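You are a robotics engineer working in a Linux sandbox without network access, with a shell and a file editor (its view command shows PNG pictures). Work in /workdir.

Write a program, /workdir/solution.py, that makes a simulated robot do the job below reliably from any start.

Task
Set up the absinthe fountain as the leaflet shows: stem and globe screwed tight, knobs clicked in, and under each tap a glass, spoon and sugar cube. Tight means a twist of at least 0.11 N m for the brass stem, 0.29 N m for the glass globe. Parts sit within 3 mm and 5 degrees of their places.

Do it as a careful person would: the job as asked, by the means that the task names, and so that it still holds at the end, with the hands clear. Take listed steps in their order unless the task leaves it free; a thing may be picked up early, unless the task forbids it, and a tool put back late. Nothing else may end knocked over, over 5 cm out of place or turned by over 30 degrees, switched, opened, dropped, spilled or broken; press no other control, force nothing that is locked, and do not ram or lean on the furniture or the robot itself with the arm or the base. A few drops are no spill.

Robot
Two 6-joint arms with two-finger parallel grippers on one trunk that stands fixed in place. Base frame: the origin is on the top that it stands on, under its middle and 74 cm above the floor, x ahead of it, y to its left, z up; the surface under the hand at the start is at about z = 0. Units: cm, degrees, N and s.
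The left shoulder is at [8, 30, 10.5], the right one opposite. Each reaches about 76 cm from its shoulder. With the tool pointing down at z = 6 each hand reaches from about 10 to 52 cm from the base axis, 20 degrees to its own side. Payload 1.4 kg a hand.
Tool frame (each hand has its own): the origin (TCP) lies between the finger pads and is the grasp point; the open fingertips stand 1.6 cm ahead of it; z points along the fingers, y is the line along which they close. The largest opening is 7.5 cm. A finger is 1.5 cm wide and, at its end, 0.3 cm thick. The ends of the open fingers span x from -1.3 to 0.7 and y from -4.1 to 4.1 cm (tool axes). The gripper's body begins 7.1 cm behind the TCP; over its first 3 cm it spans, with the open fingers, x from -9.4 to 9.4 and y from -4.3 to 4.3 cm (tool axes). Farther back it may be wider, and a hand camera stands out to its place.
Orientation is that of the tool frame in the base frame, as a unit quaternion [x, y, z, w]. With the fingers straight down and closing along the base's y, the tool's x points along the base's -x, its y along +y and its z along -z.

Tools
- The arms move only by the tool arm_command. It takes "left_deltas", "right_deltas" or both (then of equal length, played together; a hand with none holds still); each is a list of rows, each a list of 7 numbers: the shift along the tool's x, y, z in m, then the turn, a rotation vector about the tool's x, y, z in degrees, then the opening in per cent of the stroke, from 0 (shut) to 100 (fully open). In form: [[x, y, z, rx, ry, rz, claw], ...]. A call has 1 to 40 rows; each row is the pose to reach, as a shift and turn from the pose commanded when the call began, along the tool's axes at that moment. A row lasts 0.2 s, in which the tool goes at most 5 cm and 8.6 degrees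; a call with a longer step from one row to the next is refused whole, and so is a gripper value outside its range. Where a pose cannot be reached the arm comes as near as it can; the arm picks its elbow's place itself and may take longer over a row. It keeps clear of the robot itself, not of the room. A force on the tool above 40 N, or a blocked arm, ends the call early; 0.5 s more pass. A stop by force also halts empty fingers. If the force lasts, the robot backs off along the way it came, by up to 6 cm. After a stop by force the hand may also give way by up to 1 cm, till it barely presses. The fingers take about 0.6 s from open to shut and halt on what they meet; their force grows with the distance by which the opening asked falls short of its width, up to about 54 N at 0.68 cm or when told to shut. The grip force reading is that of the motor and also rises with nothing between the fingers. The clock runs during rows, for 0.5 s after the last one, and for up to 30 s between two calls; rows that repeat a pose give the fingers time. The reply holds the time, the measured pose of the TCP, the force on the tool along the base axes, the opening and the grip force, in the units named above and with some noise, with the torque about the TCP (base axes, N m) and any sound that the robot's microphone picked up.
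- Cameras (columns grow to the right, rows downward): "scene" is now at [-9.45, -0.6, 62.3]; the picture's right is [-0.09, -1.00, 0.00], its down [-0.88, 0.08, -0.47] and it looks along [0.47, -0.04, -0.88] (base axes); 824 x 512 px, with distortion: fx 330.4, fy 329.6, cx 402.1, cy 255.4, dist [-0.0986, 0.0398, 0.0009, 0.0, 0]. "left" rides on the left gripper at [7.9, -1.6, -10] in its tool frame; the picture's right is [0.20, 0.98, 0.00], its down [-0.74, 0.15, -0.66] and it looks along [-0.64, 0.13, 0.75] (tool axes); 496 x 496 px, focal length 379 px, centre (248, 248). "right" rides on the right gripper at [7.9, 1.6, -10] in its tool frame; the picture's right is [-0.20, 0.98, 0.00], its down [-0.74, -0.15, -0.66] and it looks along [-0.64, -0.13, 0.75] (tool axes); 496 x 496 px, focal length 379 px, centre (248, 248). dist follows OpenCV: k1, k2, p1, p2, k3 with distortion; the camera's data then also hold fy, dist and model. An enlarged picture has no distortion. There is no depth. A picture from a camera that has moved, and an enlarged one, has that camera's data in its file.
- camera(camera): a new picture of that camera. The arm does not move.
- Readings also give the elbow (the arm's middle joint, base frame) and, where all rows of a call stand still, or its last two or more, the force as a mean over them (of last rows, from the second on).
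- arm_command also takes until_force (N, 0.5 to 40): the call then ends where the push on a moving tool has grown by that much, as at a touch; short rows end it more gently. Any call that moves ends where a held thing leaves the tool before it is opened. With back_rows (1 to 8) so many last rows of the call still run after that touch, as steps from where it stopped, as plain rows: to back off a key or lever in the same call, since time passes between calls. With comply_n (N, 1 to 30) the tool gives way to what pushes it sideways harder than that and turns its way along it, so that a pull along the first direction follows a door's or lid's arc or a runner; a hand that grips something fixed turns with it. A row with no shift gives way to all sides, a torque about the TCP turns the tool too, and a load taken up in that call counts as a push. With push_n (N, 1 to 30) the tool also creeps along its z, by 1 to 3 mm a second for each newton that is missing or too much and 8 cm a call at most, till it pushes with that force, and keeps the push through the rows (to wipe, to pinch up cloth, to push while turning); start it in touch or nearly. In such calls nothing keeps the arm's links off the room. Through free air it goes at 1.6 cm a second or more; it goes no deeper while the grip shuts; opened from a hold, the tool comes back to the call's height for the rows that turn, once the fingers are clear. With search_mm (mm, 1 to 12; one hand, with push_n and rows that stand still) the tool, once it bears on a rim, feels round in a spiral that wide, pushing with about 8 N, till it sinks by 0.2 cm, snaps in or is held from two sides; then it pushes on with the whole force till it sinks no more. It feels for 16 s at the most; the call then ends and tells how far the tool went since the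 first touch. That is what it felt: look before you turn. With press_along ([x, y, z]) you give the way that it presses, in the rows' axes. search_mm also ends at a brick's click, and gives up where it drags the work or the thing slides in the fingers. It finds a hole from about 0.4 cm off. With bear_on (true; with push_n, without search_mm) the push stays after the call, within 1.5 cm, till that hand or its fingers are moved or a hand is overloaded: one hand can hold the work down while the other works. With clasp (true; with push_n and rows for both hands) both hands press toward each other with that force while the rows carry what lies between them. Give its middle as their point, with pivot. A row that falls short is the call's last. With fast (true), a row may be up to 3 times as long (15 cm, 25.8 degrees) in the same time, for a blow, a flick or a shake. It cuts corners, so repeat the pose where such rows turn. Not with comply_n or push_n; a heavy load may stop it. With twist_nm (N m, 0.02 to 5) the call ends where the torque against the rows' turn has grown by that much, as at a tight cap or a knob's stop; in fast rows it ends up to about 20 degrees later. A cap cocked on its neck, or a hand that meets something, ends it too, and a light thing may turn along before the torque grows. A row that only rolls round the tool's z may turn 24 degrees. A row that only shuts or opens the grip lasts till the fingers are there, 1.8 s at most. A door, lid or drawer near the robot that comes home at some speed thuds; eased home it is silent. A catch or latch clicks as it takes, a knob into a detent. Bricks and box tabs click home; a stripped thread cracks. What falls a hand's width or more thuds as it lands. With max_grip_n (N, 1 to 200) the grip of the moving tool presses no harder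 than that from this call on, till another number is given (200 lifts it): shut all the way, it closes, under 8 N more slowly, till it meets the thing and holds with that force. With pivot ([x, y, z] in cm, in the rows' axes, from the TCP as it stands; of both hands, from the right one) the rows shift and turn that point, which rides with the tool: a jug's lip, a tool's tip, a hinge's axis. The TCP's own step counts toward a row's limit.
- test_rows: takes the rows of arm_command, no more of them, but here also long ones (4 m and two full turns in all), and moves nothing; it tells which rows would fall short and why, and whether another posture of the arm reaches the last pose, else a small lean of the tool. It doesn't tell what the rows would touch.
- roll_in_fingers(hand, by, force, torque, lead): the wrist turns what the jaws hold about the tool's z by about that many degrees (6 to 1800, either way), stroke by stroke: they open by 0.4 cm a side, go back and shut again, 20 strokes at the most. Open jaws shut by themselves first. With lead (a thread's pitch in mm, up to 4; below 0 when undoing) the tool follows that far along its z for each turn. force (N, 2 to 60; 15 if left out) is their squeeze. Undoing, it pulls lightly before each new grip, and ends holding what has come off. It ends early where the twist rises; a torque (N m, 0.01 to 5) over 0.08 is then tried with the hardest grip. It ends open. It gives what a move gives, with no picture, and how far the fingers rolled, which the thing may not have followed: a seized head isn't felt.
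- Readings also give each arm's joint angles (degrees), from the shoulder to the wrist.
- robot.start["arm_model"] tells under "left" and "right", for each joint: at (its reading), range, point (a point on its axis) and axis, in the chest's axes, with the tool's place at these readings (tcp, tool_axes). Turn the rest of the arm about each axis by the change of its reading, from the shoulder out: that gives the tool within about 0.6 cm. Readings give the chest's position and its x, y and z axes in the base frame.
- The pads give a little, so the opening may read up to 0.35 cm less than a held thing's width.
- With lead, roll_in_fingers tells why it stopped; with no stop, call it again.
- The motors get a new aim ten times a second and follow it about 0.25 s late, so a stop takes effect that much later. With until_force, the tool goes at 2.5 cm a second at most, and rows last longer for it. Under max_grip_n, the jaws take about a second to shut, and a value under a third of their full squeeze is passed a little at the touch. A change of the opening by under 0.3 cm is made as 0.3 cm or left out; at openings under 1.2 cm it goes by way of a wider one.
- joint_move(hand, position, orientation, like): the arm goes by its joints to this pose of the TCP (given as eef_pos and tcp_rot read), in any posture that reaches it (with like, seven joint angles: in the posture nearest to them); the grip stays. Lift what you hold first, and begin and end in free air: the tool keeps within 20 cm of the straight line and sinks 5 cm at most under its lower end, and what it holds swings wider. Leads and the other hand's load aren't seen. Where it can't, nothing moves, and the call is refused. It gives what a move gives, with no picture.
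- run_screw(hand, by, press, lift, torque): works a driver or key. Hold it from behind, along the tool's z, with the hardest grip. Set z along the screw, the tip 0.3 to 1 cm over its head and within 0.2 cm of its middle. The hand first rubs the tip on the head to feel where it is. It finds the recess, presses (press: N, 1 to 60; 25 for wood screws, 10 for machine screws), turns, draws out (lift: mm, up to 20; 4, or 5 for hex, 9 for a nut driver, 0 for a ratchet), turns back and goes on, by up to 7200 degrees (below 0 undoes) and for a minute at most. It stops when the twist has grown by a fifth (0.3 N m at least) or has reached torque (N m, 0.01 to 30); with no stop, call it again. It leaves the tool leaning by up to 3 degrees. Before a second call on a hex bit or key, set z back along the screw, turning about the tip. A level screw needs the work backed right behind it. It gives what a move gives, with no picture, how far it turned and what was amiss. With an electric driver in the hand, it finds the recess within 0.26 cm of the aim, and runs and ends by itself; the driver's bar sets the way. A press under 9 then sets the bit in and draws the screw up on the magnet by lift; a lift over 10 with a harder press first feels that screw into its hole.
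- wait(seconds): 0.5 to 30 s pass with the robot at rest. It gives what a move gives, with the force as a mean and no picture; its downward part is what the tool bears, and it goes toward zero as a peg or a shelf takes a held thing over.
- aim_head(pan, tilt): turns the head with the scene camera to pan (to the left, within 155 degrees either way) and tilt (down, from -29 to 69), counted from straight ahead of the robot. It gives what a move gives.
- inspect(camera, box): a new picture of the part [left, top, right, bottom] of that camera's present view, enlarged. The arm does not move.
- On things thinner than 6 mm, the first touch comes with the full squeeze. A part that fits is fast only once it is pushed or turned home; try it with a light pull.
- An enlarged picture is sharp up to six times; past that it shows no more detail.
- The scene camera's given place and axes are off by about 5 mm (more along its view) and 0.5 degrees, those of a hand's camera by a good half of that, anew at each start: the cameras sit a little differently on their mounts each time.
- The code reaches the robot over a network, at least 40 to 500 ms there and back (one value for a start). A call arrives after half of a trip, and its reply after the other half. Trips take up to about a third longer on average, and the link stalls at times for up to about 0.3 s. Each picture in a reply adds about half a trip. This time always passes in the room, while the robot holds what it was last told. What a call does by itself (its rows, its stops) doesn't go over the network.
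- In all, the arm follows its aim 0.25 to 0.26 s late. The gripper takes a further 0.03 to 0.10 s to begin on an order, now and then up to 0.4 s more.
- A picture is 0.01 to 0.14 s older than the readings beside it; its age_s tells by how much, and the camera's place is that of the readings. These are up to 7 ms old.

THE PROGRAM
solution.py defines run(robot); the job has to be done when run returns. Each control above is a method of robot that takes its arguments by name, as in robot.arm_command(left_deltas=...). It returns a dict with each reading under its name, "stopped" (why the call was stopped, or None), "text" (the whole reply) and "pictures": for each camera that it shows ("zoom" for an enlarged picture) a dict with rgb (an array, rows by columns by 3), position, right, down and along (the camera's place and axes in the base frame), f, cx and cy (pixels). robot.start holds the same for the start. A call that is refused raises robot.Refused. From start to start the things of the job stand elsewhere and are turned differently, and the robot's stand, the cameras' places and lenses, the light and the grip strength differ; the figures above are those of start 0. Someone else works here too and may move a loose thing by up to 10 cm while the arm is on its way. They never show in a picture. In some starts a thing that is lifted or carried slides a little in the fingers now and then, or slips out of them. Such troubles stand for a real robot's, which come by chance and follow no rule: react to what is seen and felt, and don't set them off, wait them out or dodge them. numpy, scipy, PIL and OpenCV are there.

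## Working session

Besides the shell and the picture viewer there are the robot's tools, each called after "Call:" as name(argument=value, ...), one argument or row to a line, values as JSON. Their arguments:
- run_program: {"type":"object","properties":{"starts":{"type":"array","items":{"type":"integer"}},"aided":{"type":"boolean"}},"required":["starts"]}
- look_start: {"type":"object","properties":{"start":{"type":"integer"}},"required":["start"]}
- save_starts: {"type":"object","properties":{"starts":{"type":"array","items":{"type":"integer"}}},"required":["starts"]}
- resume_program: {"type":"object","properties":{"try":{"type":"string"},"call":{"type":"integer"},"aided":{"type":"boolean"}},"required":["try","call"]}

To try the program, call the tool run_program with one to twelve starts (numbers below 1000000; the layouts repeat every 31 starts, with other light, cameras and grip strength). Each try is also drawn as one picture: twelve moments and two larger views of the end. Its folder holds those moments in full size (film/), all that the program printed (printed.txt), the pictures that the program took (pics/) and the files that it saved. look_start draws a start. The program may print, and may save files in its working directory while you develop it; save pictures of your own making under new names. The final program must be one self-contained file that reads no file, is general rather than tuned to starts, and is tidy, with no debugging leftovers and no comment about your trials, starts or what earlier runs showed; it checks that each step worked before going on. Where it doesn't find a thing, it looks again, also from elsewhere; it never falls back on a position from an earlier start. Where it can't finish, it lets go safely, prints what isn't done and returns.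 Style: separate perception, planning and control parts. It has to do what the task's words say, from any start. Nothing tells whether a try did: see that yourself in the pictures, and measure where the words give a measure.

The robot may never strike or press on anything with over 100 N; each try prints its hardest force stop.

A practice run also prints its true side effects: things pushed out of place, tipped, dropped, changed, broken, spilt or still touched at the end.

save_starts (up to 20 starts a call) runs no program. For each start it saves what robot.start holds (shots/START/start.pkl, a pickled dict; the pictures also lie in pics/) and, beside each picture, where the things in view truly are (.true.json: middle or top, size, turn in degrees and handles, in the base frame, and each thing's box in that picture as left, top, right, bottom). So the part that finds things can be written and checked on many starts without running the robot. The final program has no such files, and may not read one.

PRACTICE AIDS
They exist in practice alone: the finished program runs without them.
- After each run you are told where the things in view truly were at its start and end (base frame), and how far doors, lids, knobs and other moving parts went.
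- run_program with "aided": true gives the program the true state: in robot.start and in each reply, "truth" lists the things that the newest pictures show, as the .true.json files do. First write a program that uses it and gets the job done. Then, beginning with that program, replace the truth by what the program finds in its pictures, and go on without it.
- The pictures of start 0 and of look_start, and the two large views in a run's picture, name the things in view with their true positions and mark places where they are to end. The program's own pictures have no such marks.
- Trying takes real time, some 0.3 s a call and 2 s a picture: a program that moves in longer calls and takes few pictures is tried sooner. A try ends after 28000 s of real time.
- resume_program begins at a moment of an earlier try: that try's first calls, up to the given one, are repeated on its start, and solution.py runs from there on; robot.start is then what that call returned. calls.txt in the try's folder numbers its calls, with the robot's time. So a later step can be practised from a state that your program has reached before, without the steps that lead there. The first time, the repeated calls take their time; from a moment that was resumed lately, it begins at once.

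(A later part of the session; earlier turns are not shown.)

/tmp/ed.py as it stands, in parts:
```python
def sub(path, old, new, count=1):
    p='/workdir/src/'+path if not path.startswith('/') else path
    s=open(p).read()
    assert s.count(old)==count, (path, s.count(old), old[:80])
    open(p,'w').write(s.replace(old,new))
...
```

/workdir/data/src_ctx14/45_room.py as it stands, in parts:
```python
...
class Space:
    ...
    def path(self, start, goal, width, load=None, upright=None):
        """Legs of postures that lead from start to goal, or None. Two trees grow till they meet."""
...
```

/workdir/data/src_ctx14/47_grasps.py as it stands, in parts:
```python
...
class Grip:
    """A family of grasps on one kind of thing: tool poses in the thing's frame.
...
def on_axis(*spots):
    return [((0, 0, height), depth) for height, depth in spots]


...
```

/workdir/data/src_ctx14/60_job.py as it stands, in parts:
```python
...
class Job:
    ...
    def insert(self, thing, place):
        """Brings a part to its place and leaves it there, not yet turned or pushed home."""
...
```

```bash
cd /workdir && cat src/47_grasps.py
```

```text
# ------------------------------------------------------------------------------------------------
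# Planning: grasps and stops
# ------------------------------------------------------------------------------------------------

LENS = (7.9, 0, -10)   # about where a hand's camera is, in the tool frame
LIFT = 2.0   # a thing is lifted and lowered by this much straight up


class Grip:
    """A family of grasps on one kind of thing: tool poses in the thing's frame.

    A spot is a point of the thing and how far ahead of the grasp point it lies. Tilts count from
    fingers that point down the thing's axis. Each row of `poses` is one grasp, repeated for all the
    thing's like turns. The open hand comes and goes by `back`. A grip that is not `firm` only
    serves to move a thing about on the table. In a `flat` one the pads square the thing up. For a
    thin thing the fingertips go farther by `press`, to bear on what it lies on.
    """

    def __init__(self, kind, width, force, spots, tilts, best_tilt, ways=(np.eye(4),), spare=0.9, back=3.5,
                 firm=True, flat=False, press=0):
        self.width, self.force, self.opening = width, force, min(OPENING, width + 2 * spare)
        self.back, self.firm, self.flat, self.press = back, firm, flat, press
        shut, opened = finger_balls(width), np.vstack([finger_balls(self.opening), hand_balls(1)])
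        poses, costs = [], []
        for (rank, (spot, depth)), tilt, way in itertools.product(enumerate(spots), tilts, ways):
            pose = shift(*spot) @ way @ rot_y(180 - tilt) @ shift(0, 0, -depth)
            gaps = [(SHAPES[kind].distance(apply(pose, b[:, :3])) - b[:, 3]).min() for b in (shut, opened)]
            if (gaps[0] > -0.1 or not firm) and gaps[1] > 0.2:
                hidden = hidden_by([Thing("fingers", Frame(pose), fingers_shape(width))], SHAPES[kind].skin,
                                   apply(pose, LENS)).mean()
                poses.append(TURNS[kind] @ pose)
                costs.append(min(abs(tilt - best_tilt) / 30, 1.5) + 0.5 * rank + 3 * hidden + 4 * (not firm) + 20 * press)
        self.poses, self.costs = np.array(poses), np.array(costs)


def on_axis(*spots):
    return [((0, 0, height), depth) for height, depth in spots]


SIDEWAYS = (54, 62, 70, 78, 86, 98, 112, 126, -72, -84, -96, -110, -124)
ACROSS = rot_z([90, 270])
GRIPS = {
    "stem": [Grip("stem", 2.44, 50, on_axis((6.8, 0.55), (8.8, 0.55)), SIDEWAYS, 64, back=4.5),
             Grip("stem", 2.44, 50, on_axis((7.3, 1.15)), (*range(45, 150, 15), *range(-135, -40, 15)), 90,
                  spare=0.65, firm=False)],
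    "glass": [Grip("glass", 5.8, 18, on_axis((9.0, 0)), (-15, 0, 12, 24, 36, 48, 60, 74, 88, -60, -74, -88), 20,
                   back=4.5),
              Grip("glass", 4.55, 18, on_axis((5.5, 0.3)), (75, 95, 115, -85, -105), 90, spare=1, back=4.5, firm=False)],
    "spoon": [Grip("spoon", 1.0, 25, [((0, -6.9, 0.1), 0.8)], (-36, -24, -12, 0, 12, 24, 33, 42), 10, ACROSS, 0.8, 2.5),
              *(Grip("spoon", width, 25, [((0, y, 0.1), depth) for depth in (1.3, 1.75)], (-12, 0, 12), 0, ACROSS,
                     0.7, 2.5, press=0.35) for width, y in ((1.0, -6.9), (3.3, 0)))],
    "cube": [Grip("cube", 1.6, 10, on_axis((1.05, 1.1), (1.15, 1.25)), (-15, 0, 12, 24, 34, 44, 52, 60, 68), 5,
                  spare=0.55, back=2.5, flat=True)],
    "crossarm": [Grip("crossarm", 3.3, 40, on_axis((1.9, 0.3), (2.5, 1.1)), (10, 24, 34, 43, 50), 35,
                      rot_z(range(0, 180, 15)))],
    "knob": [Grip("knob", 1.76, 50, on_axis((2.7, 1.05), (2.7, 1.28)), SIDEWAYS, 62, spare=0.7, back=3),
             Grip("knob", 1.9, 20, on_axis((2.7, 1.28)), (75, 100, 128), 90, rot_x([-30, 30, 150, 210]), 1.0, 3, False),
             Grip("knob", 3.6, 20, on_axis((1.8, 1.28)), (75, 100, 128), 90, rot_x([-90, 90]), 0.7, 3, False)],
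    "globe": [Grip("globe", 5.4, 40, on_axis((10.5, 0.5)), (15, 40, 50, 60, 70, 80, 90, -70, -90), 62, back=4.5)],
    "lid": [Grip("lid", 1.56, 35, on_axis((3.15, 0.95), (3.3, 1.2)), (0, 20, 40, 48, 52, 56), 50, back=2.5)],
}
TWISTS = {
    "stem": Grip("stem", 2.44, 50, on_axis((6.8, 0.3), (8.8, 0.3)), (36, 44, 52, 60, 70, 80), 55, back=4),
    "globe": Grip("globe", 5.4, 40, on_axis((10.5, 0.3)), (40, 48, 56, 64, 72, 80), 60, back=4),
}
HOVER = 0.5
PUSH = Grip("knob", 0, 30, on_axis((KNOB_HEIGHT + HOVER, 1.6)), range(-28, 44, 4), 0, spare=0, back=2.5)


def pose_costs(space, grip, tools, lift, caution=0):
    """What it costs to take or leave a thing with the tool at these poses; infinite where it can't.

    A caution of 1 widens the margins, and one of -1 narrows them.
    """
    shape, tools, least_room = tools.shape[:-2], tools.reshape(-1, 4, 4), 2.5 + 2 * caution
    stages = [(0, 0, grip.opening, 0.08), (0, lift, grip.width, 0.5), (grip.back, 0, grip.opening, 0.5),
              (grip.back / 2, 0, grip.opening, 0.2), (0, lift / 2, grip.width, 0.2)]
    balls = np.vstack([finger_balls(grip.opening)[:8], hand_balls(space.arm.side)[[0, 3, -1]]])
    alive = np.flatnonzero((tools[:, 2, :3] @ balls[:, :3].T + tools[:, 2, 3:] > balls[:, 3] - 0.1).all(1))
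    costs = np.zeros(len(tools))
    for check in (False, True):
        for back, up, width, needed in stages if check else stages[:3]:
            q = space.arm.solve(shift(0, 0, up) @ tools[alive] @ shift(0, 0, -back))
            room = np.minimum(space.arm.room(q) if check else joint_room(q), 81 - np.abs(q[:, 4]))
            alive, q, room = alive[room > least_room], q[room > least_room], room[room > least_room]
            if check and len(alive):
                gaps = space.clearance(q, width)
                spare = np.maximum(gaps - needed - caution * (0.1 + 0.4 * needed), 0)
                costs[alive] += 2 / room + (q[:, 4] / 170) ** 2 + 0.25 * np.maximum(2 - gaps, 0) + 0.2 / (spare + 0.25)
                costs[alive] += sum(2 * np.exp(-(norm((q - bad) * EFFORT) / 7) ** 2) for bad in space.arm.mishaps)
                alive = alive[spare > 0]
    result = np.full(len(tools), np.inf)
    result[alive] = costs[alive]
    return result.reshape(shape)


class Goal:
    """Where a thing is to go: equally good poses, on the base if one is given, each with a cost.

    The thing comes straight down from `lift` above.
    """

    def __init__(self, poses, base=None, lift=LIFT, costs=0):
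        self.local, self.base, self.lift = np.reshape(poses, (-1, 4, 4)), base, lift
        self.costs = np.broadcast_to(costs, len(self.local))

    @property
    def poses(self):
        return self.local if self.base is None else self.base.pose @ self.local

    @property
    def pose(self):
        return self.poses[0]

    def only(self, index):
        return Goal(self.local[index], self.base, self.lift)


Hold = collections.namedtuple("Hold", "arm grip grasp")
Route = collections.namedtuple("Route", "cost hold first_stop")


def cheapest_chain(first, last, holding, links, detour):
    """The cheapest run of holds that changes at up to three stops: its cost, first hold and stops."""
    reached, trail, best = first, [], (np.inf, None, [])
    for _ in range(3):
        arrivals = reached + links
        departures = (arrivals.min(1) + detour)[:, None] + links + holding
        trail.append((arrivals.argmin(1), departures.argmin(0)))
        reached = departures.min(0)
        if (reached + last).min() < best[0]:
            hold, halts = (reached + last).argmin(), []
            for came_with, halted_at in reversed(trail):
                halts.insert(0, halted_at[hold])
                hold = came_with[halts[0]]
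            best = (reached + last).min(), hold, halts
    return best


class Planner:
    """Finds how a thing gets to its goal: with which arm and grasp, and by which stops on the table."""

    def __init__(self, arms, things, eye):
        self.arms, self.things, self.eye = arms, things, eye
        self.spots, self.table = np.zeros((0, 2)), np.zeros((0, 2))
        self.fences, self.caution = [UNSEEN], 0

    def mark_out(self):
        """Takes the table to lie between the parts seen so far, and keeps the arms from going far beyond them."""
        self.spots = np.vstack([self.spots] + [t.corners()[:, :2] for t in self.things if t.kind in PARTS | FLOORS])
        sides = ConvexHull(self.spots).equations
        grid = np.array(list(itertools.product(np.arange(14, 52, 4.0), np.arange(*REACH[:, 1], 4.0))))
        self.table = grid[(grid @ sides[:, :2].T + sides[:, 2]).max(1) < 1]
        right, left = self.spots[:, 1].min(), self.spots[:, 1].max()
        known = [right, left] + [thing.position[1] for thing in self.things if thing.kind in BULK]
        self.fences = [fence((REACH[1, 0], 200), (-200, 200)), fence((-200, -28), (-200, 200)),
                       fence((-200, 200), (-200, min(right - 30, -62))), fence((-200, 200), (max(left + 30, 62), 200)),
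                       flank((-200, min(known) - 10)), flank((max(known) + 10, 200))]

    def imagine(self, gone=(), added=(), caution=None):
        """A planner for the table as it will be without some things and with others."""
        planner = copy.copy(self)
        planner.things = [thing for thing in self.things if thing not in gone] + list(added)
        planner.caution = self.caution if caution is None else caution
        return planner

    def space(self, arm, without=None, other_parked=True):
        """The arm's free space. What rides on a thing is left out with it."""
        other = self.arms[arm is self.arms[0]]
        things = [thing for thing in self.things if not (without and thing.frame.rides_on(without.frame))]
        things += [Thing(thing.kind, thing.frame, BULK[thing.kind]) for thing in things if thing.kind in BULK]
        things += [other.guard] + (other.parked_body() if other_parked else other.body())
        return Space(arm, things + self.fences)

    def viewpoints(self, arm, point, thing=None):
        """Postures in which a hand's camera looks down at a point, on a thing or not, the handiest first."""
        random, count = np.random.default_rng(0), 8000
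        tools = (rot_z(random.uniform(-180, 180, count)) @ rot_y(random.uniform(130, 205, count))
                 @ rot_z(random.normal(0, 20, count)))
        sight = tools[:, :3, :3] @ arm.mount[:3, :3] @ unit([0, -0.33, 1])
        reach = random.uniform(24, 55, count)
        eyes = point - reach[:, None] * sight
        tools[:, :3, 3] = eyes - tools[:, :3, :3] @ arm.mount[:3, 3]
        q = arm.solve(tools)
        blockers = [other for other in self.things if thing and other is not thing and not other.holds(point)]
        blockers += [each.pedestal for each in self.arms]
        good = (arm.room(q) > 6) & (sight[:, 2] < -0.3) & ~hidden_by(blockers, eyes, point)
        q, gaps = q[good], self.space(arm).clearance(q[good], OPENING)
        costs = reach[good] + 20 * sight[good, 2] - 6 * gaps
        return q[gaps > 2][np.argsort(costs[gaps > 2])[:60]]

    def vantage(self, point, thing=None):
        """The arm that best looks at a point, and its viewpoints."""
        options = {arm: self.viewpoints(arm, point, thing)[:30] for arm in self.arms}
        arm = max(options, key=lambda arm: len(options[arm]) - 0.2 * norm(arm.foot[:3, 3] - point))
        return arm, options[arm]

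    def landmark(self, arm):
        """The thing by which an arm is best calibrated, the base before all, and viewpoints on it."""
        things = [thing for kind in ("base", "crossarm", "stem", "glass", "spoon", "lid", "globe")
                  for thing in self.things if thing.kind == kind and not any(a.held is thing for a in self.arms)]
        options = [(thing, self.viewpoints(arm, thing.middle)) for thing in things]
        return max(options, key=lambda option: min(len(option[1]), 20))

    def goal_costs(self, space, grip, goal, grasps, in_hand=False):
        """The cost of each grasp (rows) at each of a goal's poses (columns)."""
        tools = goal.poses @ grasps[:, None]
        costs = pose_costs(space, grip, tools, goal.lift, -1 if in_hand else self.caution) + goal.costs
        good = np.isfinite(costs)
        if good.any() and goal.base:
            costs[good] += 1.5 * space.shades(space.arm.solve(tools[good]), goal.pose[:3, 3], self.eye)
            costs[good] += 2 * space.blinds(shift(0, 0, 0.7) @ tools[good])
        return costs if grip.firm or not goal.base else costs + np.inf

    def stops(self, thing, goal):
        """Poses in which a thing could be set down on the way, the handiest first, and their costs.

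        A held thing can also go back to where it was taken from.
        """
        others = [other for other in self.things if other is not thing]
        if thing.kind == "spoon":
            poses = [glass.pose @ rot_z(yaw) @ shift(0, 0, GLASS_HEIGHT) for glass in others
                     if glass.kind == "glass" and lean(glass.pose) < 5 for yaw in range(0, 360, 20)]
            others, margin = [other for other in others if other.kind != "glass"], 0.8
        else:
            attitudes = RESTS[thing.kind][:1]
            attitudes += [rest for rest in RESTS[thing.kind][1:] if abs(lean(rest) - lean(thing.pose)) < 20]
            turned = [rot_z(yaw) @ attitude for attitude in attitudes
                      for yaw in range(0, 360 // len(TURNS[thing.kind]) if lean(attitude) < 1 else 360, 30)]
            poses = shift(*self.table.T, 0)[:, None] @ np.array(turned)
            others, margin = others + [POLE] + [arm.guard for arm in self.arms], 2.5
        poses = np.reshape(poses, (-1, 4, 4))
        outline = thing.shape.skin[::len(thing.shape.skin) // 30 + 1]
        poses = poses[distances(others, apply(poses, outline), np.zeros(len(outline)), -FAR) > margin]
        costs = 5 + 0.02 * (norm(poses[:, :3, 3] - thing.position) + norm(poses[:, :3, 3] - goal.pose[:3, 3]))
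        order = np.argsort(costs + np.random.default_rng(0).exponential(1.5, len(costs)))
        sources = np.reshape([arm.source for arm in self.arms if arm.held is thing], (-1, 4, 4))
        return np.vstack([sources, poses[order]]), np.append([6] * len(sources), costs[order])

    def route(self, thing, goal, by_stops=True):
        """The best way to the goal from the table or from the hand that holds the thing, or None."""
        spaces = {arm: self.space(arm, thing) for arm in self.arms}
        held = next((Hold(arm, arm.grip, inverse(thing.frame.pose)) for arm in self.arms if arm.held is thing), None)
        families = [(arm, grip, grip.poses[:, 0], False) for arm in self.arms for grip in GRIPS[thing.kind]]
        holding = np.concatenate([grip.costs for _, grip, *_ in families])
        holds, first = [], []
        for arm, grip, *_ in families:
            costs = pose_costs(spaces[arm], grip, thing.pose @ grip.poses, LIFT, self.caution) + (np.inf if held else 0)
            holds += [Hold(arm, grip, row[turn]) for row, turn in zip(grip.poses, costs.argmin(1))]
            first += list(costs.min(1) + grip.costs)
        if held:
            families.append((held.arm, held.grip, held.grasp[None], True))
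            holds, first, holding = holds + [held], first + [0], np.append(holding, np.inf)

        def leaving(where):
            return np.concatenate([self.goal_costs(spaces[arm], grip, where, grasps, in_hand)
                                   for arm, grip, grasps, in_hand in families])

        first, last = np.array(first), leaving(goal).min(1)
        if np.isfinite(first + last).any():
            return Route((first + last).min(), holds[(first + last).argmin()], goal)
        if not by_stops or np.isinf(first).all() or np.isinf(last).all():
            return None
        (stops, detours), turns = self.stops(thing, goal), TURNS[thing.kind]
        links, cost = np.zeros((0, len(holds))), np.inf
        while len(links) < min(len(stops), 600):
            costs = leaving(Goal(stops[len(links):len(links) + 40, None] @ turns))
            links = np.vstack([links, costs.reshape(len(holds), -1, len(turns)).min(2).T])
            cost, hold, halts = cheapest_chain(first, last, holding, links, detours[:len(links)])
            if np.isfinite(cost) and len(links) >= 120 * len(halts) - 40:
                break
        return Route(cost, holds[hold], Goal(stops[halts[0]] @ turns)) if np.isfinite(cost) else None

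    def hold(self, thing, grip):
        """The handiest hold on a thing that is to stay about where it is, and its cost."""
        best = np.inf, None
        for arm in self.arms:
            costs = pose_costs(self.space(arm, thing), grip, thing.pose @ grip.poses, 0.7) + grip.costs[:, None]
            if costs.min() < best[0]:
                best = costs.min(), Hold(arm, grip, grip.poses.reshape(-1, 4, 4)[costs.argmin()])
        return best

    def staging(self, thing, goal, present):
        """Poses on the table, free now as well, from which a thing will get to its goal in one go."""
        both = self.imagine(added=[other for other in present.things if other not in self.things])
        others = self.imagine([thing])
        handy = (pose for pose in both.stops(thing, goal)[0][:300]
                 if others.route(Thing(thing.kind, Frame(pose)), goal, False))
        return np.array(list(itertools.islice(handy, 20)))

    def stroke(self, thing):
        """The best hold to turn an upright part clockwise, or None, and by how many degrees at a time."""
        grip, best = TWISTS[thing.kind], (np.inf, None, 0)
        for arm in self.arms:
            costs = pose_costs(self.space(arm, thing), grip, thing.pose @ grip.poses, 0.4)
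            worst = np.maximum.accumulate([np.roll(costs, steps, 1) for steps in range(11)])[3:]
            total = worst + grip.costs[:, None] + 30 / np.arange(3, 11)[:, None, None]
            steps, row, turn = np.unravel_index(total.argmin(), total.shape)
            if total.min() < best[0]:
                best = total.min(), Hold(arm, grip, grip.poses[row, turn]), 10 * (steps + 3)
        return best[1:]

    def push(self, knob):
        """The hold in which pushing a knob strains the wrist least, or None. Fingertips on top serve best."""
        best = np.inf, None
        for arm, grip in itertools.product(self.arms, (PUSH, GRIPS["knob"][0])):
            grasps = grip.poses.reshape(-1, 4, 4)
            costs = pose_costs(self.space(arm, None if grip is PUSH else knob), grip, knob.pose @ grasps, 0.5)
            q = arm.solve(knob.pose @ grasps)
            pressing = arm.pressing(q, knob.position, 18)
            costs += np.abs(pressing - q).max(1) / 2 + (-joint_room(pressing)).clip(0) + 5 * (grip is not PUSH)
            if costs.min() < best[0]:
                best = costs.min(), Hold(arm, grip, grasps[costs.argmin()])
        return best[1]
```

```bash
cd /workdir && python - <<'E'
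import sys
sys.path.insert(0,'exp')
from ed import *
sub('47_grasps.py','''                costs.append(min(abs(tilt - best_tilt) / 30, 1.5) + 0.5 * rank + 3 * hidden + 4 * (not firm) + 20 * press)
''','''                awkward = min(abs(tilt - best_tilt) / 30, 1.5) + 0.5 * rank
                costs.append(awkward + 3 * hidden + 4 * (not firm) + 20 * press)
''')
sub('47_grasps.py','''              Grip("glass", 4.55, 18, on_axis((5.5, 0.3)), (75, 95, 115, -85, -105), 90, spare=1, back=4.5, firm=False)],''','''              Grip("glass", 4.55, 18, on_axis((5.5, 0.3)), (75, 95, 115, -85, -105), 90, spare=1, back=4.5,
                   firm=False)],''')
E
awk 'length>120{print FILENAME": "FNR": "length}' src/[0-9]*.py; python build.py exp/hj.py; cat src/50_rig.py; cat exp/hj.py; ls resume.txt
```

```text
# ------------------------------------------------------------------------------------------------
# Control: moves and pictures
# ------------------------------------------------------------------------------------------------

class Setback(Exception):
    """A move or a look did not go as planned."""


class Lost(Setback):
    """A thing is not where it was thought to be."""

    def __init__(self, thing):
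        super().__init__(f"the {thing.kind} is not where it was")
        self.thing = thing


HEAD_TILT = 55


def pan_to(point):
    return float(np.clip(heading(point - [-3, 0, 0]), -75, 75))


class Rig:
    """The robot's controls, with the arms' models and the head camera's calibration."""

    def __init__(self, robot):
        self.robot = robot
        self.arms = [Arm("left", 1), Arm("right", -1)]
        self.head_error, self.home_pan, self.snaps = np.eye(4), None, 0
        self._note(robot.start)
        self.head_picture = robot.start["pictures"]["scene"]
        self.head_pose = camera_pose(self.head_picture)
        for arm in self.arms:
            arm.picture = robot.start["pictures"][arm.name]
            arm.mount = inverse(arm.reading) @ camera_pose(arm.picture)
            arm.lens.reset(arm.mount, (0.3, 0.25))

    def _note(self, reply):
        self.pan, self.tilt = reply["head pan, tilt"]
        for arm in self.arms:
            arm.read(reply)

    def call(self, control, **arguments):
        try:
            reply = getattr(self.robot, control)(**arguments)
        except self.robot.Refused as refusal:
            raise Setback(f"{control} was refused: {refusal}") from None
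        if "left_eef_pos" in reply:
            self._note(reply)
        self.snaps += "snap" in reply["text"].partition("heard")[2]
        return reply

    def other(self, arm):
        return self.arms[arm is self.arms[0]]

    # Moves

    def rows(self, arm, postures, openings=None, touching=False, **options):
        """Plays postures as rows; openings are in cm.

        In free air they count from where the arm stands, which makes up for its sag. After a call
        in touch with something they count from the last aim, which lies beyond what is touched.
        """
        openings = np.broadcast_to(arm.opening if openings is None else openings, len(postures))
        start, *aims = arm.as_read(arm.bearing(np.array([self.aim(arm), *postures])))
        rows = []
        for T, opening in zip(inverse(start) @ aims, openings):
            twist = to_twist(T)
            rows.append([*(twist[:3] / 100), *np.degrees(twist[3:]), min(100, 100 * opening / OPENING)])
        reply = self.call("arm_command", **{arm.name + "_deltas": np.array(rows).tolist()}, **options)
        arm.opening = float(openings[-1])
        stopped = reply["stopped"] or ""
        arm.aim = postures[-1] if touching and not stopped else None
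        if "left the tool" in stopped and arm.held:
            raise Lost(arm.held)
        if "blocked" in stopped or "force" in stopped or "leant on" in reply["text"]:
            arm.snags.append(arm.q)
            raise Setback(f"the {arm.name} arm met something")
        if "out of reach" in reply["text"] and gap(arm.present(), arm.tool(postures[-1]))[0] > 2:
            arm.snags.append(arm.q)
            raise Setback(f"the {arm.name} arm fell short")
        if stopped and not ("twist_nm" in options and "torque" in stopped):
            raise Setback(f"the {arm.name} arm was {stopped}")
        return reply

    def aim(self, arm):
        return arm.q if arm.aim is None else arm.aim

    def ease(self, arm, posture, step=1.5, **options):
        """Brings the aim to a posture in small steps, in touch with something."""
        start = self.aim(arm)
        count = min(int(np.abs(posture - start).max() / step) + 1, 38)
        return self.rows(arm, list(np.linspace(start, posture, count + 1)[1:]) + [posture], touching=True, **options)

    def relax(self, arm):
        """Takes the aim back to where the arm stands, so that it no longer presses."""
        if arm.aim is not None:
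            self.ease(arm, arm.q)
            arm.aim = None

    def follow(self, arm, legs, pace=1.0, rest=1, opening=None):
        """Moves along legs of postures, easing in and out of each."""
        self.relax(arm)
        timed = []
        for leg in legs:
            T = arm.as_read(leg)
            turns = Rotation.from_matrix(np.swapaxes(T[:-1, :3, :3], 1, 2) @ T[1:, :3, :3]).magnitude()
            efforts = np.maximum(norm(np.diff(T[:, :3, 3], axis=0)) / 3.6, np.degrees(turns) / 7) / pace
            effort = np.concatenate([[0], np.cumsum(efforts + 1e-6)])
            pieces = math.ceil(effort[-1] / 32)
            count = math.ceil(effort[-1] / pieces) + 2
            speeds = np.minimum(np.minimum(np.arange(1, count + 1), np.arange(count, 0, -1)), 3)
            for piece in range(pieces):
                marks = (piece + np.cumsum(speeds) / speeds.sum()) * effort[-1] / pieces
                timed.append(list(np.column_stack([np.interp(marks, effort, joint) for joint in leg.T])))
        timed[-1] += timed[-1][-1:] * rest
        while timed:
            postures = timed.pop(0)
            while timed and len(postures) + len(timed[0]) <= 40:
                postures += timed.pop(0)
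            self.rows(arm, postures, opening)

    def line(self, arm, target, step=0.5, turn=2.0):
        """Postures along the straight way from the tool's present pose to a target."""
        start = arm.present()
        postures = arm.solve(np.array([start] + straight(start, target, step, turn)))
        if arm.room(postures).min() < -1 or gap(start, target)[0] > 7:
            raise Setback("a straight move is out of reach")
        return postures

    def glide(self, arm, target, pace=0.35, within=None):
        """Moves the tool straight to a pose and, if asked, trims it to within so many cm."""
        self.follow(arm, [self.line(arm, target)], pace)
        for _ in range(4) if within else ():
            distance, angle = gap(arm.present(), target)
            if distance < within and angle < 6 * within:
                break
            if distance > 2.5:
                raise Setback(f"the {arm.name} hand did not get there")
            self.rows(arm, [arm.solve(target)] * 2)

    def grip(self, arm, opening, force=None):
        """Opens or shuts the fingers where the hand stands."""
        limit = {} if force is None else {"max_grip_n": force}
        return self.rows(arm, [self.aim(arm)] * 2, opening, arm.aim is not None, **limit)

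    # Pictures

    def aim_head(self, pan):
        if abs(pan - self.pan) + abs(HEAD_TILT - self.tilt) > 1:
            self.call("aim_head", pan=float(pan), tilt=HEAD_TILT)
            self.head_picture = self.call("camera", camera="scene")["pictures"]["scene"]
            self.head_pose = camera_pose(self.head_picture)

    def face(self, point):
        """Turns the head so that it sees a point, if possible as it stood when it was calibrated."""
        pan = pan_to(point)
        if abs(pan - self.home_pan) < 40:
            self.aim_head(self.home_pan)
        elif abs(pan - self.pan) > 25:
            self.aim_head(pan)

    def head_frame(self):
        """The head camera's pose. Its calibration holds best at the pan where it was made."""
        if self.home_pan is None:
            return Frame(self.head_pose @ self.head_error, (0.5, 0.5, 1.0, 0.5, 0.5, 0.5))
        return Frame(self.head_pose @ self.head_error, [0.03 + 0.007 * abs(self.pan - self.home_pan)] * 2)

    def _enlarged(self, camera, picture, pose, points, margin):
        """A picture of the part of a camera's view that holds the points, or None if they are outside."""
        size = np.array(picture["rgb"].shape[1::-1])
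        low, high = 0 * size, size
        if points is not None:
            local = apply(inverse(pose), points)
            flat = local[:, :2] / np.maximum(local[:, 2:], 1)
            k1, k2 = picture.get("dist", (0, 0))[:2]
            square = (flat * flat).sum(1, keepdims=True).clip(0, 2.5)
            pixels = flat * (1 + k1 * square + k2 * square ** 2) * picture["f"] + [picture["cx"], picture["cy"]]
            pad = margin * picture["f"] / max(norm(local).mean(), 1)
            low, high = np.maximum(pixels.min(0) - pad, 0), np.minimum(pixels.max(0) + pad, size)
            if (high - low).min() < 4:
                return None
            half = max(((high - low) / size).max(), 1 / 6) * size / 2
            centre = np.clip((low + high) / 2, half, size - half)
            low, high = centre - half, centre + half
        return self.call("inspect", camera=camera, box=[int(round(v)) for v in (*low, *high)])["pictures"]["zoom"]

    def head_view(self, frame, points=None, margin=1.5):
        """A view from the head, enlarged round the points, or None."""
        picture = self._enlarged("scene", self.head_picture, frame.world, points, margin)
        if picture is None:
            return None
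        blockers = [thing for arm in self.arms for thing in arm.body()]
        return View(picture, Frame(inverse(self.head_pose) @ camera_pose(picture), None, frame), blockers)

    def hand_view(self, arm, points=None, margin=1.5):
        """A view from a hand, enlarged round the points if there are any, or None."""
        if points is None:
            picture = self.call("camera", camera=arm.name)["pictures"][arm.name]
        else:
            picture = self._enlarged(arm.name, arm.picture, arm.lens.world, points, margin)
        if picture is None:
            return None
        frame = Frame(inverse(arm.reading @ arm.mount) @ camera_pose(picture), None, arm.lens)
        return View(picture, frame, [arm.palm, arm.fingers()] + self.other(arm).body())

    def park_both(self):
        """Folds both arms back from the start, out of the head camera's way."""
        for posture in (RAISED, PARKED):
            for arm in self.arms:
                self.follow(arm, [np.linspace(arm.q, posture, 20)])

# ---- development harness ----
import pickle,os,time,sys,traceback,types
np.set_printoptions(precision=2,suppress=True,linewidth=200)
KIND={'marble base':'base','brass stem':'stem','brass crossarm':'crossarm','green tap knob':'knob','absinthe glass':'glass','glass globe':'globe','brass lid':'lid','slotted spoon':'spoon','sugar cube':'cube'}
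def log(*a,**k): print(f'[{SPY.n}]',*a,file=open('log.txt','a'),**k)
def say(*a): print(f'[{SPY.n}]',*a); log(*a)
class Spy:
    def __init__(s,robot): s.r=robot; s.start=robot.start; s.Refused=robot.Refused; s.n=0; s.truth=[]; s.last=robot.start; s.head=[]; s.base=None
    def __getattr__(s,name):
        if name.startswith('__'): raise AttributeError(name)
        def f(**k):
            s.n+=1; r=getattr(s.r,name)(**k); s.last=r
            if r.get('truth'):
                s.truth=r['truth']
                if k.get('camera')=='scene': s.head=r['truth']
                s.base=next((np.array(t['centre']) for t in s.truth if 'marble' in t['name']),s.base)
            if r.get('stopped'): log('stopped:',r['stopped'])
            x=[l for l in r.get('text','').split('\n') if l and not l.startswith(('left_','right_','left joints','right joints','stops so','chest','head','time','stopped'))]
            if x and name=='arm_command': log('NOTE',x)
            return r
        return f
def draw(view,things,others=()):
    im=view.rgb.copy()
    for th in things:
        t=Trace(view,th,list(others)+list(things),300)
        if len(t):
            for p,r in zip(view.project(t.points())[0]-.5,t.rim): cv2.circle(im,(int(p[0]*16),int(p[1]*16)),11,(0,255,255) if r else (255,0,255),-1,cv2.LINE_AA,4)
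    return im
_Fit=Fit; SPY=None; JOB=None
class Fit(_Fit):
    quiet=False
    def __init__(s,pairs,others=(),*a,**k):
        before={id(t):t.pose for _,t in pairs}; t0=time.process_time()
        super().__init__(pairs,others,*a,**k)
        if SPY is None or Fit.quiet or not pairs: return
        views=list({id(v):v for v,_ in pairs}.values()); os.makedirs('fits',exist_ok=True)
        if not os.path.exists(f'fits/{SPY.n:04d}.jpg'):
            ims=[draw(v,[t for w,t in pairs if w is v],s.others) for v in views[:3]]; h=max(i.shape[0] for i in ims)
            cv2.imwrite(f'fits/{SPY.n:04d}.jpg',np.hstack([np.pad(i,((0,h-i.shape[0]),(0,0),(0,0))) for i in ims])[...,::-1],[1,80])
        things=list({id(t):t for _,t in pairs}.values())
        log(f'   fit {time.process_time()-t0:.1f}s',*[f"{t.kind} {'/'.join('%.2f'%s.support(t,v) for v in views)} mv {gap(before[id(t)],t.pose)[0]:.2f},{gap(before[id(t)],t.pose)[1]:.1f};" for t in things],*[f'tool {to_twist(inverse(a.frame.expected)@a.frame.pose)*[1,1,1,57,57,57]}' for a in JOB.rig.arms if a.frame in s.frames])
_agreement=agreement
def agreement(views,thing,others):
    r=_agreement(views,thing,others); log(f'      agree {thing.kind} {r[0]:.2f} seen {r[1]:.2f}'); return r
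_revise=revise
def revise(views,thing,others,spread):
    p0=thing.pose; tr=truth_of(thing)
    if tr is not None and thing in others:
        os.makedirs('smp',exist_ok=True); keep=[(v.rgb,v._blurred,v._slopes) for v in views]
        for v in views: v.rgb,v._blurred,v._slopes=cv2.imencode('.jpg',v.rgb,[1,96,cv2.IMWRITE_JPEG_SAMPLING_FACTOR,cv2.IMWRITE_JPEG_SAMPLING_FACTOR_444])[1],{},{}
        class P(pickle.Pickler):
            def persistent_id(s,o): return next((k for k,v in SHAPES.items() if v is o),None) if isinstance(o,Shape) else None
        P(open(f'smp/{SPY.n:04d}_{others.index(thing):02d}_{thing.kind}.pkl','wb')).dump((views,thing,others,spread,tr,held(thing)))
        for v,k in zip(views,keep): v.rgb,v._blurred,v._slopes=k
    was,Fit.quiet=Fit.quiet,True; r=_revise(views,thing,others,spread); Fit.quiet=was; g=gap(p0,thing.pose)
    if held(thing) or g[0]>0 or r[0]<0.5: log(f'    revise {thing.kind} {r[0]:.2f} seen {r[1]:.2f}',f'MOVED {g[0]:.2f},{g[1]:.1f}' if g[0]>0 else '',f'est-true {thing.middle-tr}' if tr is not None else '',*[f'w {a.width}' for a in JOB.rig.arms if a.held is thing])
    return r
def held(thing): return any(a.held is thing for a in JOB.rig.arms)
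def truth_of(thing):
    c=[np.array(t['centre']) for t in SPY.truth+SPY.head if KIND.get(t['name'])==thing.kind and norm(t['centre']-thing.middle)<2.5]
    if not c or SPY.base is None: return None
    return c[0]+(JOB.base.position-SPY.base)*[1,1,0]
def wrap_method(cls,name,before=None,after=None):
    old=getattr(cls,name)
    def f(s,*a,**k):
        if before: before(s,*a,**k)
        r=old(s,*a,**k)
        if after: after(s,r,*a,**k)
        return r
    setattr(cls,name,f)
def brief(x):
    if isinstance(x,Thing): return f'{x.kind}{x.middle.round(1)}'
    if isinstance(x,Arm): return x.name
    if isinstance(x,Hold): return f'{x.arm.name} tilt {180-lean(x.grasp):.0f} at {x.grasp[:3,3].round(1)}'
    if isinstance(x,(int,float)): return f'{x:.2f}'
    if isinstance(x,Goal): return f'goal{x.pose[:3,3].round(1)}'
    return ''
for _n in 'measure abandon close_views calibrate reach take carry line_up lower feel_in let_go set_down swing click screw tighten park rise'.split():
    wrap_method(Hands,_n,lambda s,*a,_n=_n,**k: log(_n,*map(brief,a)))
def _ease(s,r,arm,q,*a,**k): log('      ease F',r.get(arm.name+'_mean force',r[arm.name+'_contact_force']),'M',r[arm.name+'_torque'],'tcp',arm.present()[:3,3],'yaw %.1f'%heading(arm.present()[:3,1]))
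wrap_method(Rig,'ease',None,_ease)
def _q(s,*a,**k): Fit.quiet=True
def _ex(s,r,thing,known,any_way): Fit.quiet=False; log(f'   cand {thing.kind} {r:.2f}',thing.middle.round(1))
wrap_method(Sight,'examine',_q,_ex)
def save(name):
    os.makedirs('ck',exist_ok=True); r=JOB.rig.robot; JOB.rig.robot=None; pickle.dump((SPY.n,JOB),open(f'ck/{name}.pkl','wb')); JOB.rig.robot=r
def _start(s,place): save(f'{SPY.n:04d}'); log('== PLACE',place and place.kind,f'cpu {time.process_time():.0f}')
wrap_method(Job,'find_all',_start)
wrap_method(Job,'look_again',lambda s: say('look again',s.scout.missing()),lambda s,r: say('still missing',s.scout.missing()))
def true_errors():
    b=[t for t in SPY.head if 'marble' in t['name']]
    if not b: return {}
    b=b[0]; yaw=b['yaw']+180*round(wrap(heading(JOB.base.pose[:3,0])-b['yaw'])/180); B=shift(*b['centre'][:2],0)@rot_z(yaw); out={}
    for p in JOB.places:
        want=apply(p.pose,SHAPES[p.kind].bounds.mean(0)*[0,1,1]); c=[(norm(apply(inverse(B),t['centre'])-want),i,t) for i,t in enumerate(SPY.head) if KIND.get(t['name'])==p.kind]
        if p.thing and c:
            t=min(c)[2]; out[p]=f"{(apply(inverse(B),t['centre'])-want).round(2)}"+(f"{wrap(t['yaw']-yaw,90):.1f}" if len(TURNS[p.kind])<5 else '')+f"t{t['tilt']:.0f}"
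    return out
def _rev(s,r,arm=None):
    tr=true_errors(); L=[]
    for p in s.places:
        if p.thing:
            c,P=p.carrier(s.base); m=SHAPES[p.kind].bounds.mean(0); d=apply(inverse(s.base.pose),apply(p.thing.pose,m))-apply(p.pose,m)
            L.append(f"{p.kind}{'' if p.done else '!'} {d.round(2)}{p.error(s.base)[1]:.1f}"+(f' TRUE {tr[p]}' if p in tr else ''))
    log('REVIEW',*L,sep='\n        ')
wrap_method(Job,'review',None,_rev)
wrap_method(Job,'examine',lambda s,p: say('examine',p.kind),lambda s,r,p: say('  ->',p.done,p.thing and np.round(p.error(s.base),2),true_errors().get(p)))
wrap_method(Hands,'shut_on',None,lambda s,r,t,h: log('   width',h.arm.width))
wrap_method(Job,'fill',None,lambda s,r,p: print(f'{p.kind}@{SPY.n}',end=' '))
def _rec(s,e,*a):
    tb=e.__traceback__; w=[]
    while tb: w+=[tb.tb_frame.f_code.co_name]*(tb.tb_frame.f_code.co_name!='f'); tb=tb.tb_next
    say('  ^ at','>'.join(w[1:])); log('SETBACK',e); save(f'{SPY.n:04d}x')
wrap_method(Job,'recover',_rec)
_m=types.ModuleType('sol'); sys.modules['sol']=_m
for _n,_v in list(globals().items()):
    if isinstance(_v,type) and _v.__module__==__name__: _v.__module__='sol'; setattr(_m,_v.__name__,_v)
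def run(robot):
    global SPY,JOB
    SPY=Spy(robot); t0=time.time()
    try:
        if robot.start['time_s']>0:
            SPY.n,JOB=pickle.load(open('/workdir/runs/'+open('/workdir/resume.txt').read().strip(),'rb')); JOB.rig.robot=SPY; JOB.rig._note(robot.start)
        else:
            JOB=Job(SPY); JOB.rig.park_both()
        JOB.run()
    except Exception as e:
        print('CRASH',''.join(traceback.format_exc().splitlines(True)[-7:])); log(traceback.format_exc()); save('crash')
    print(f'\nEND calls {SPY.n} real {time.time()-t0:.0f}s cpu {time.process_time():.0f}s sim {SPY.last.get("time_s")}')
_rows0=Rig.rows
def _rows(s,arm,postures,openings=None,touching=False,**k):
    free=arm.aim is None and not touching; q0=arm.q; r=_rows0(s,arm,postures,openings,touching,**k)
    if free:
        pickle.dump((SPY.n,arm.name,arm.held and arm.held.kind,arm.held and apply(arm.held.frame.pose,arm.held.shape.bounds.mean(0)),q0,np.array(postures),arm.q,r[arm.name+'_contact_force']),open('moves.pkl','ab'))
        off=arm.present()[:3,3]-arm.tool(postures[-1])[:3,3]
        if norm(off)>1: log('      OFF',off,'dq',(arm.q-postures[-1]).round(1),arm.held and arm.held.kind)
    return r
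Rig.rows=_rows
resume.txt
```

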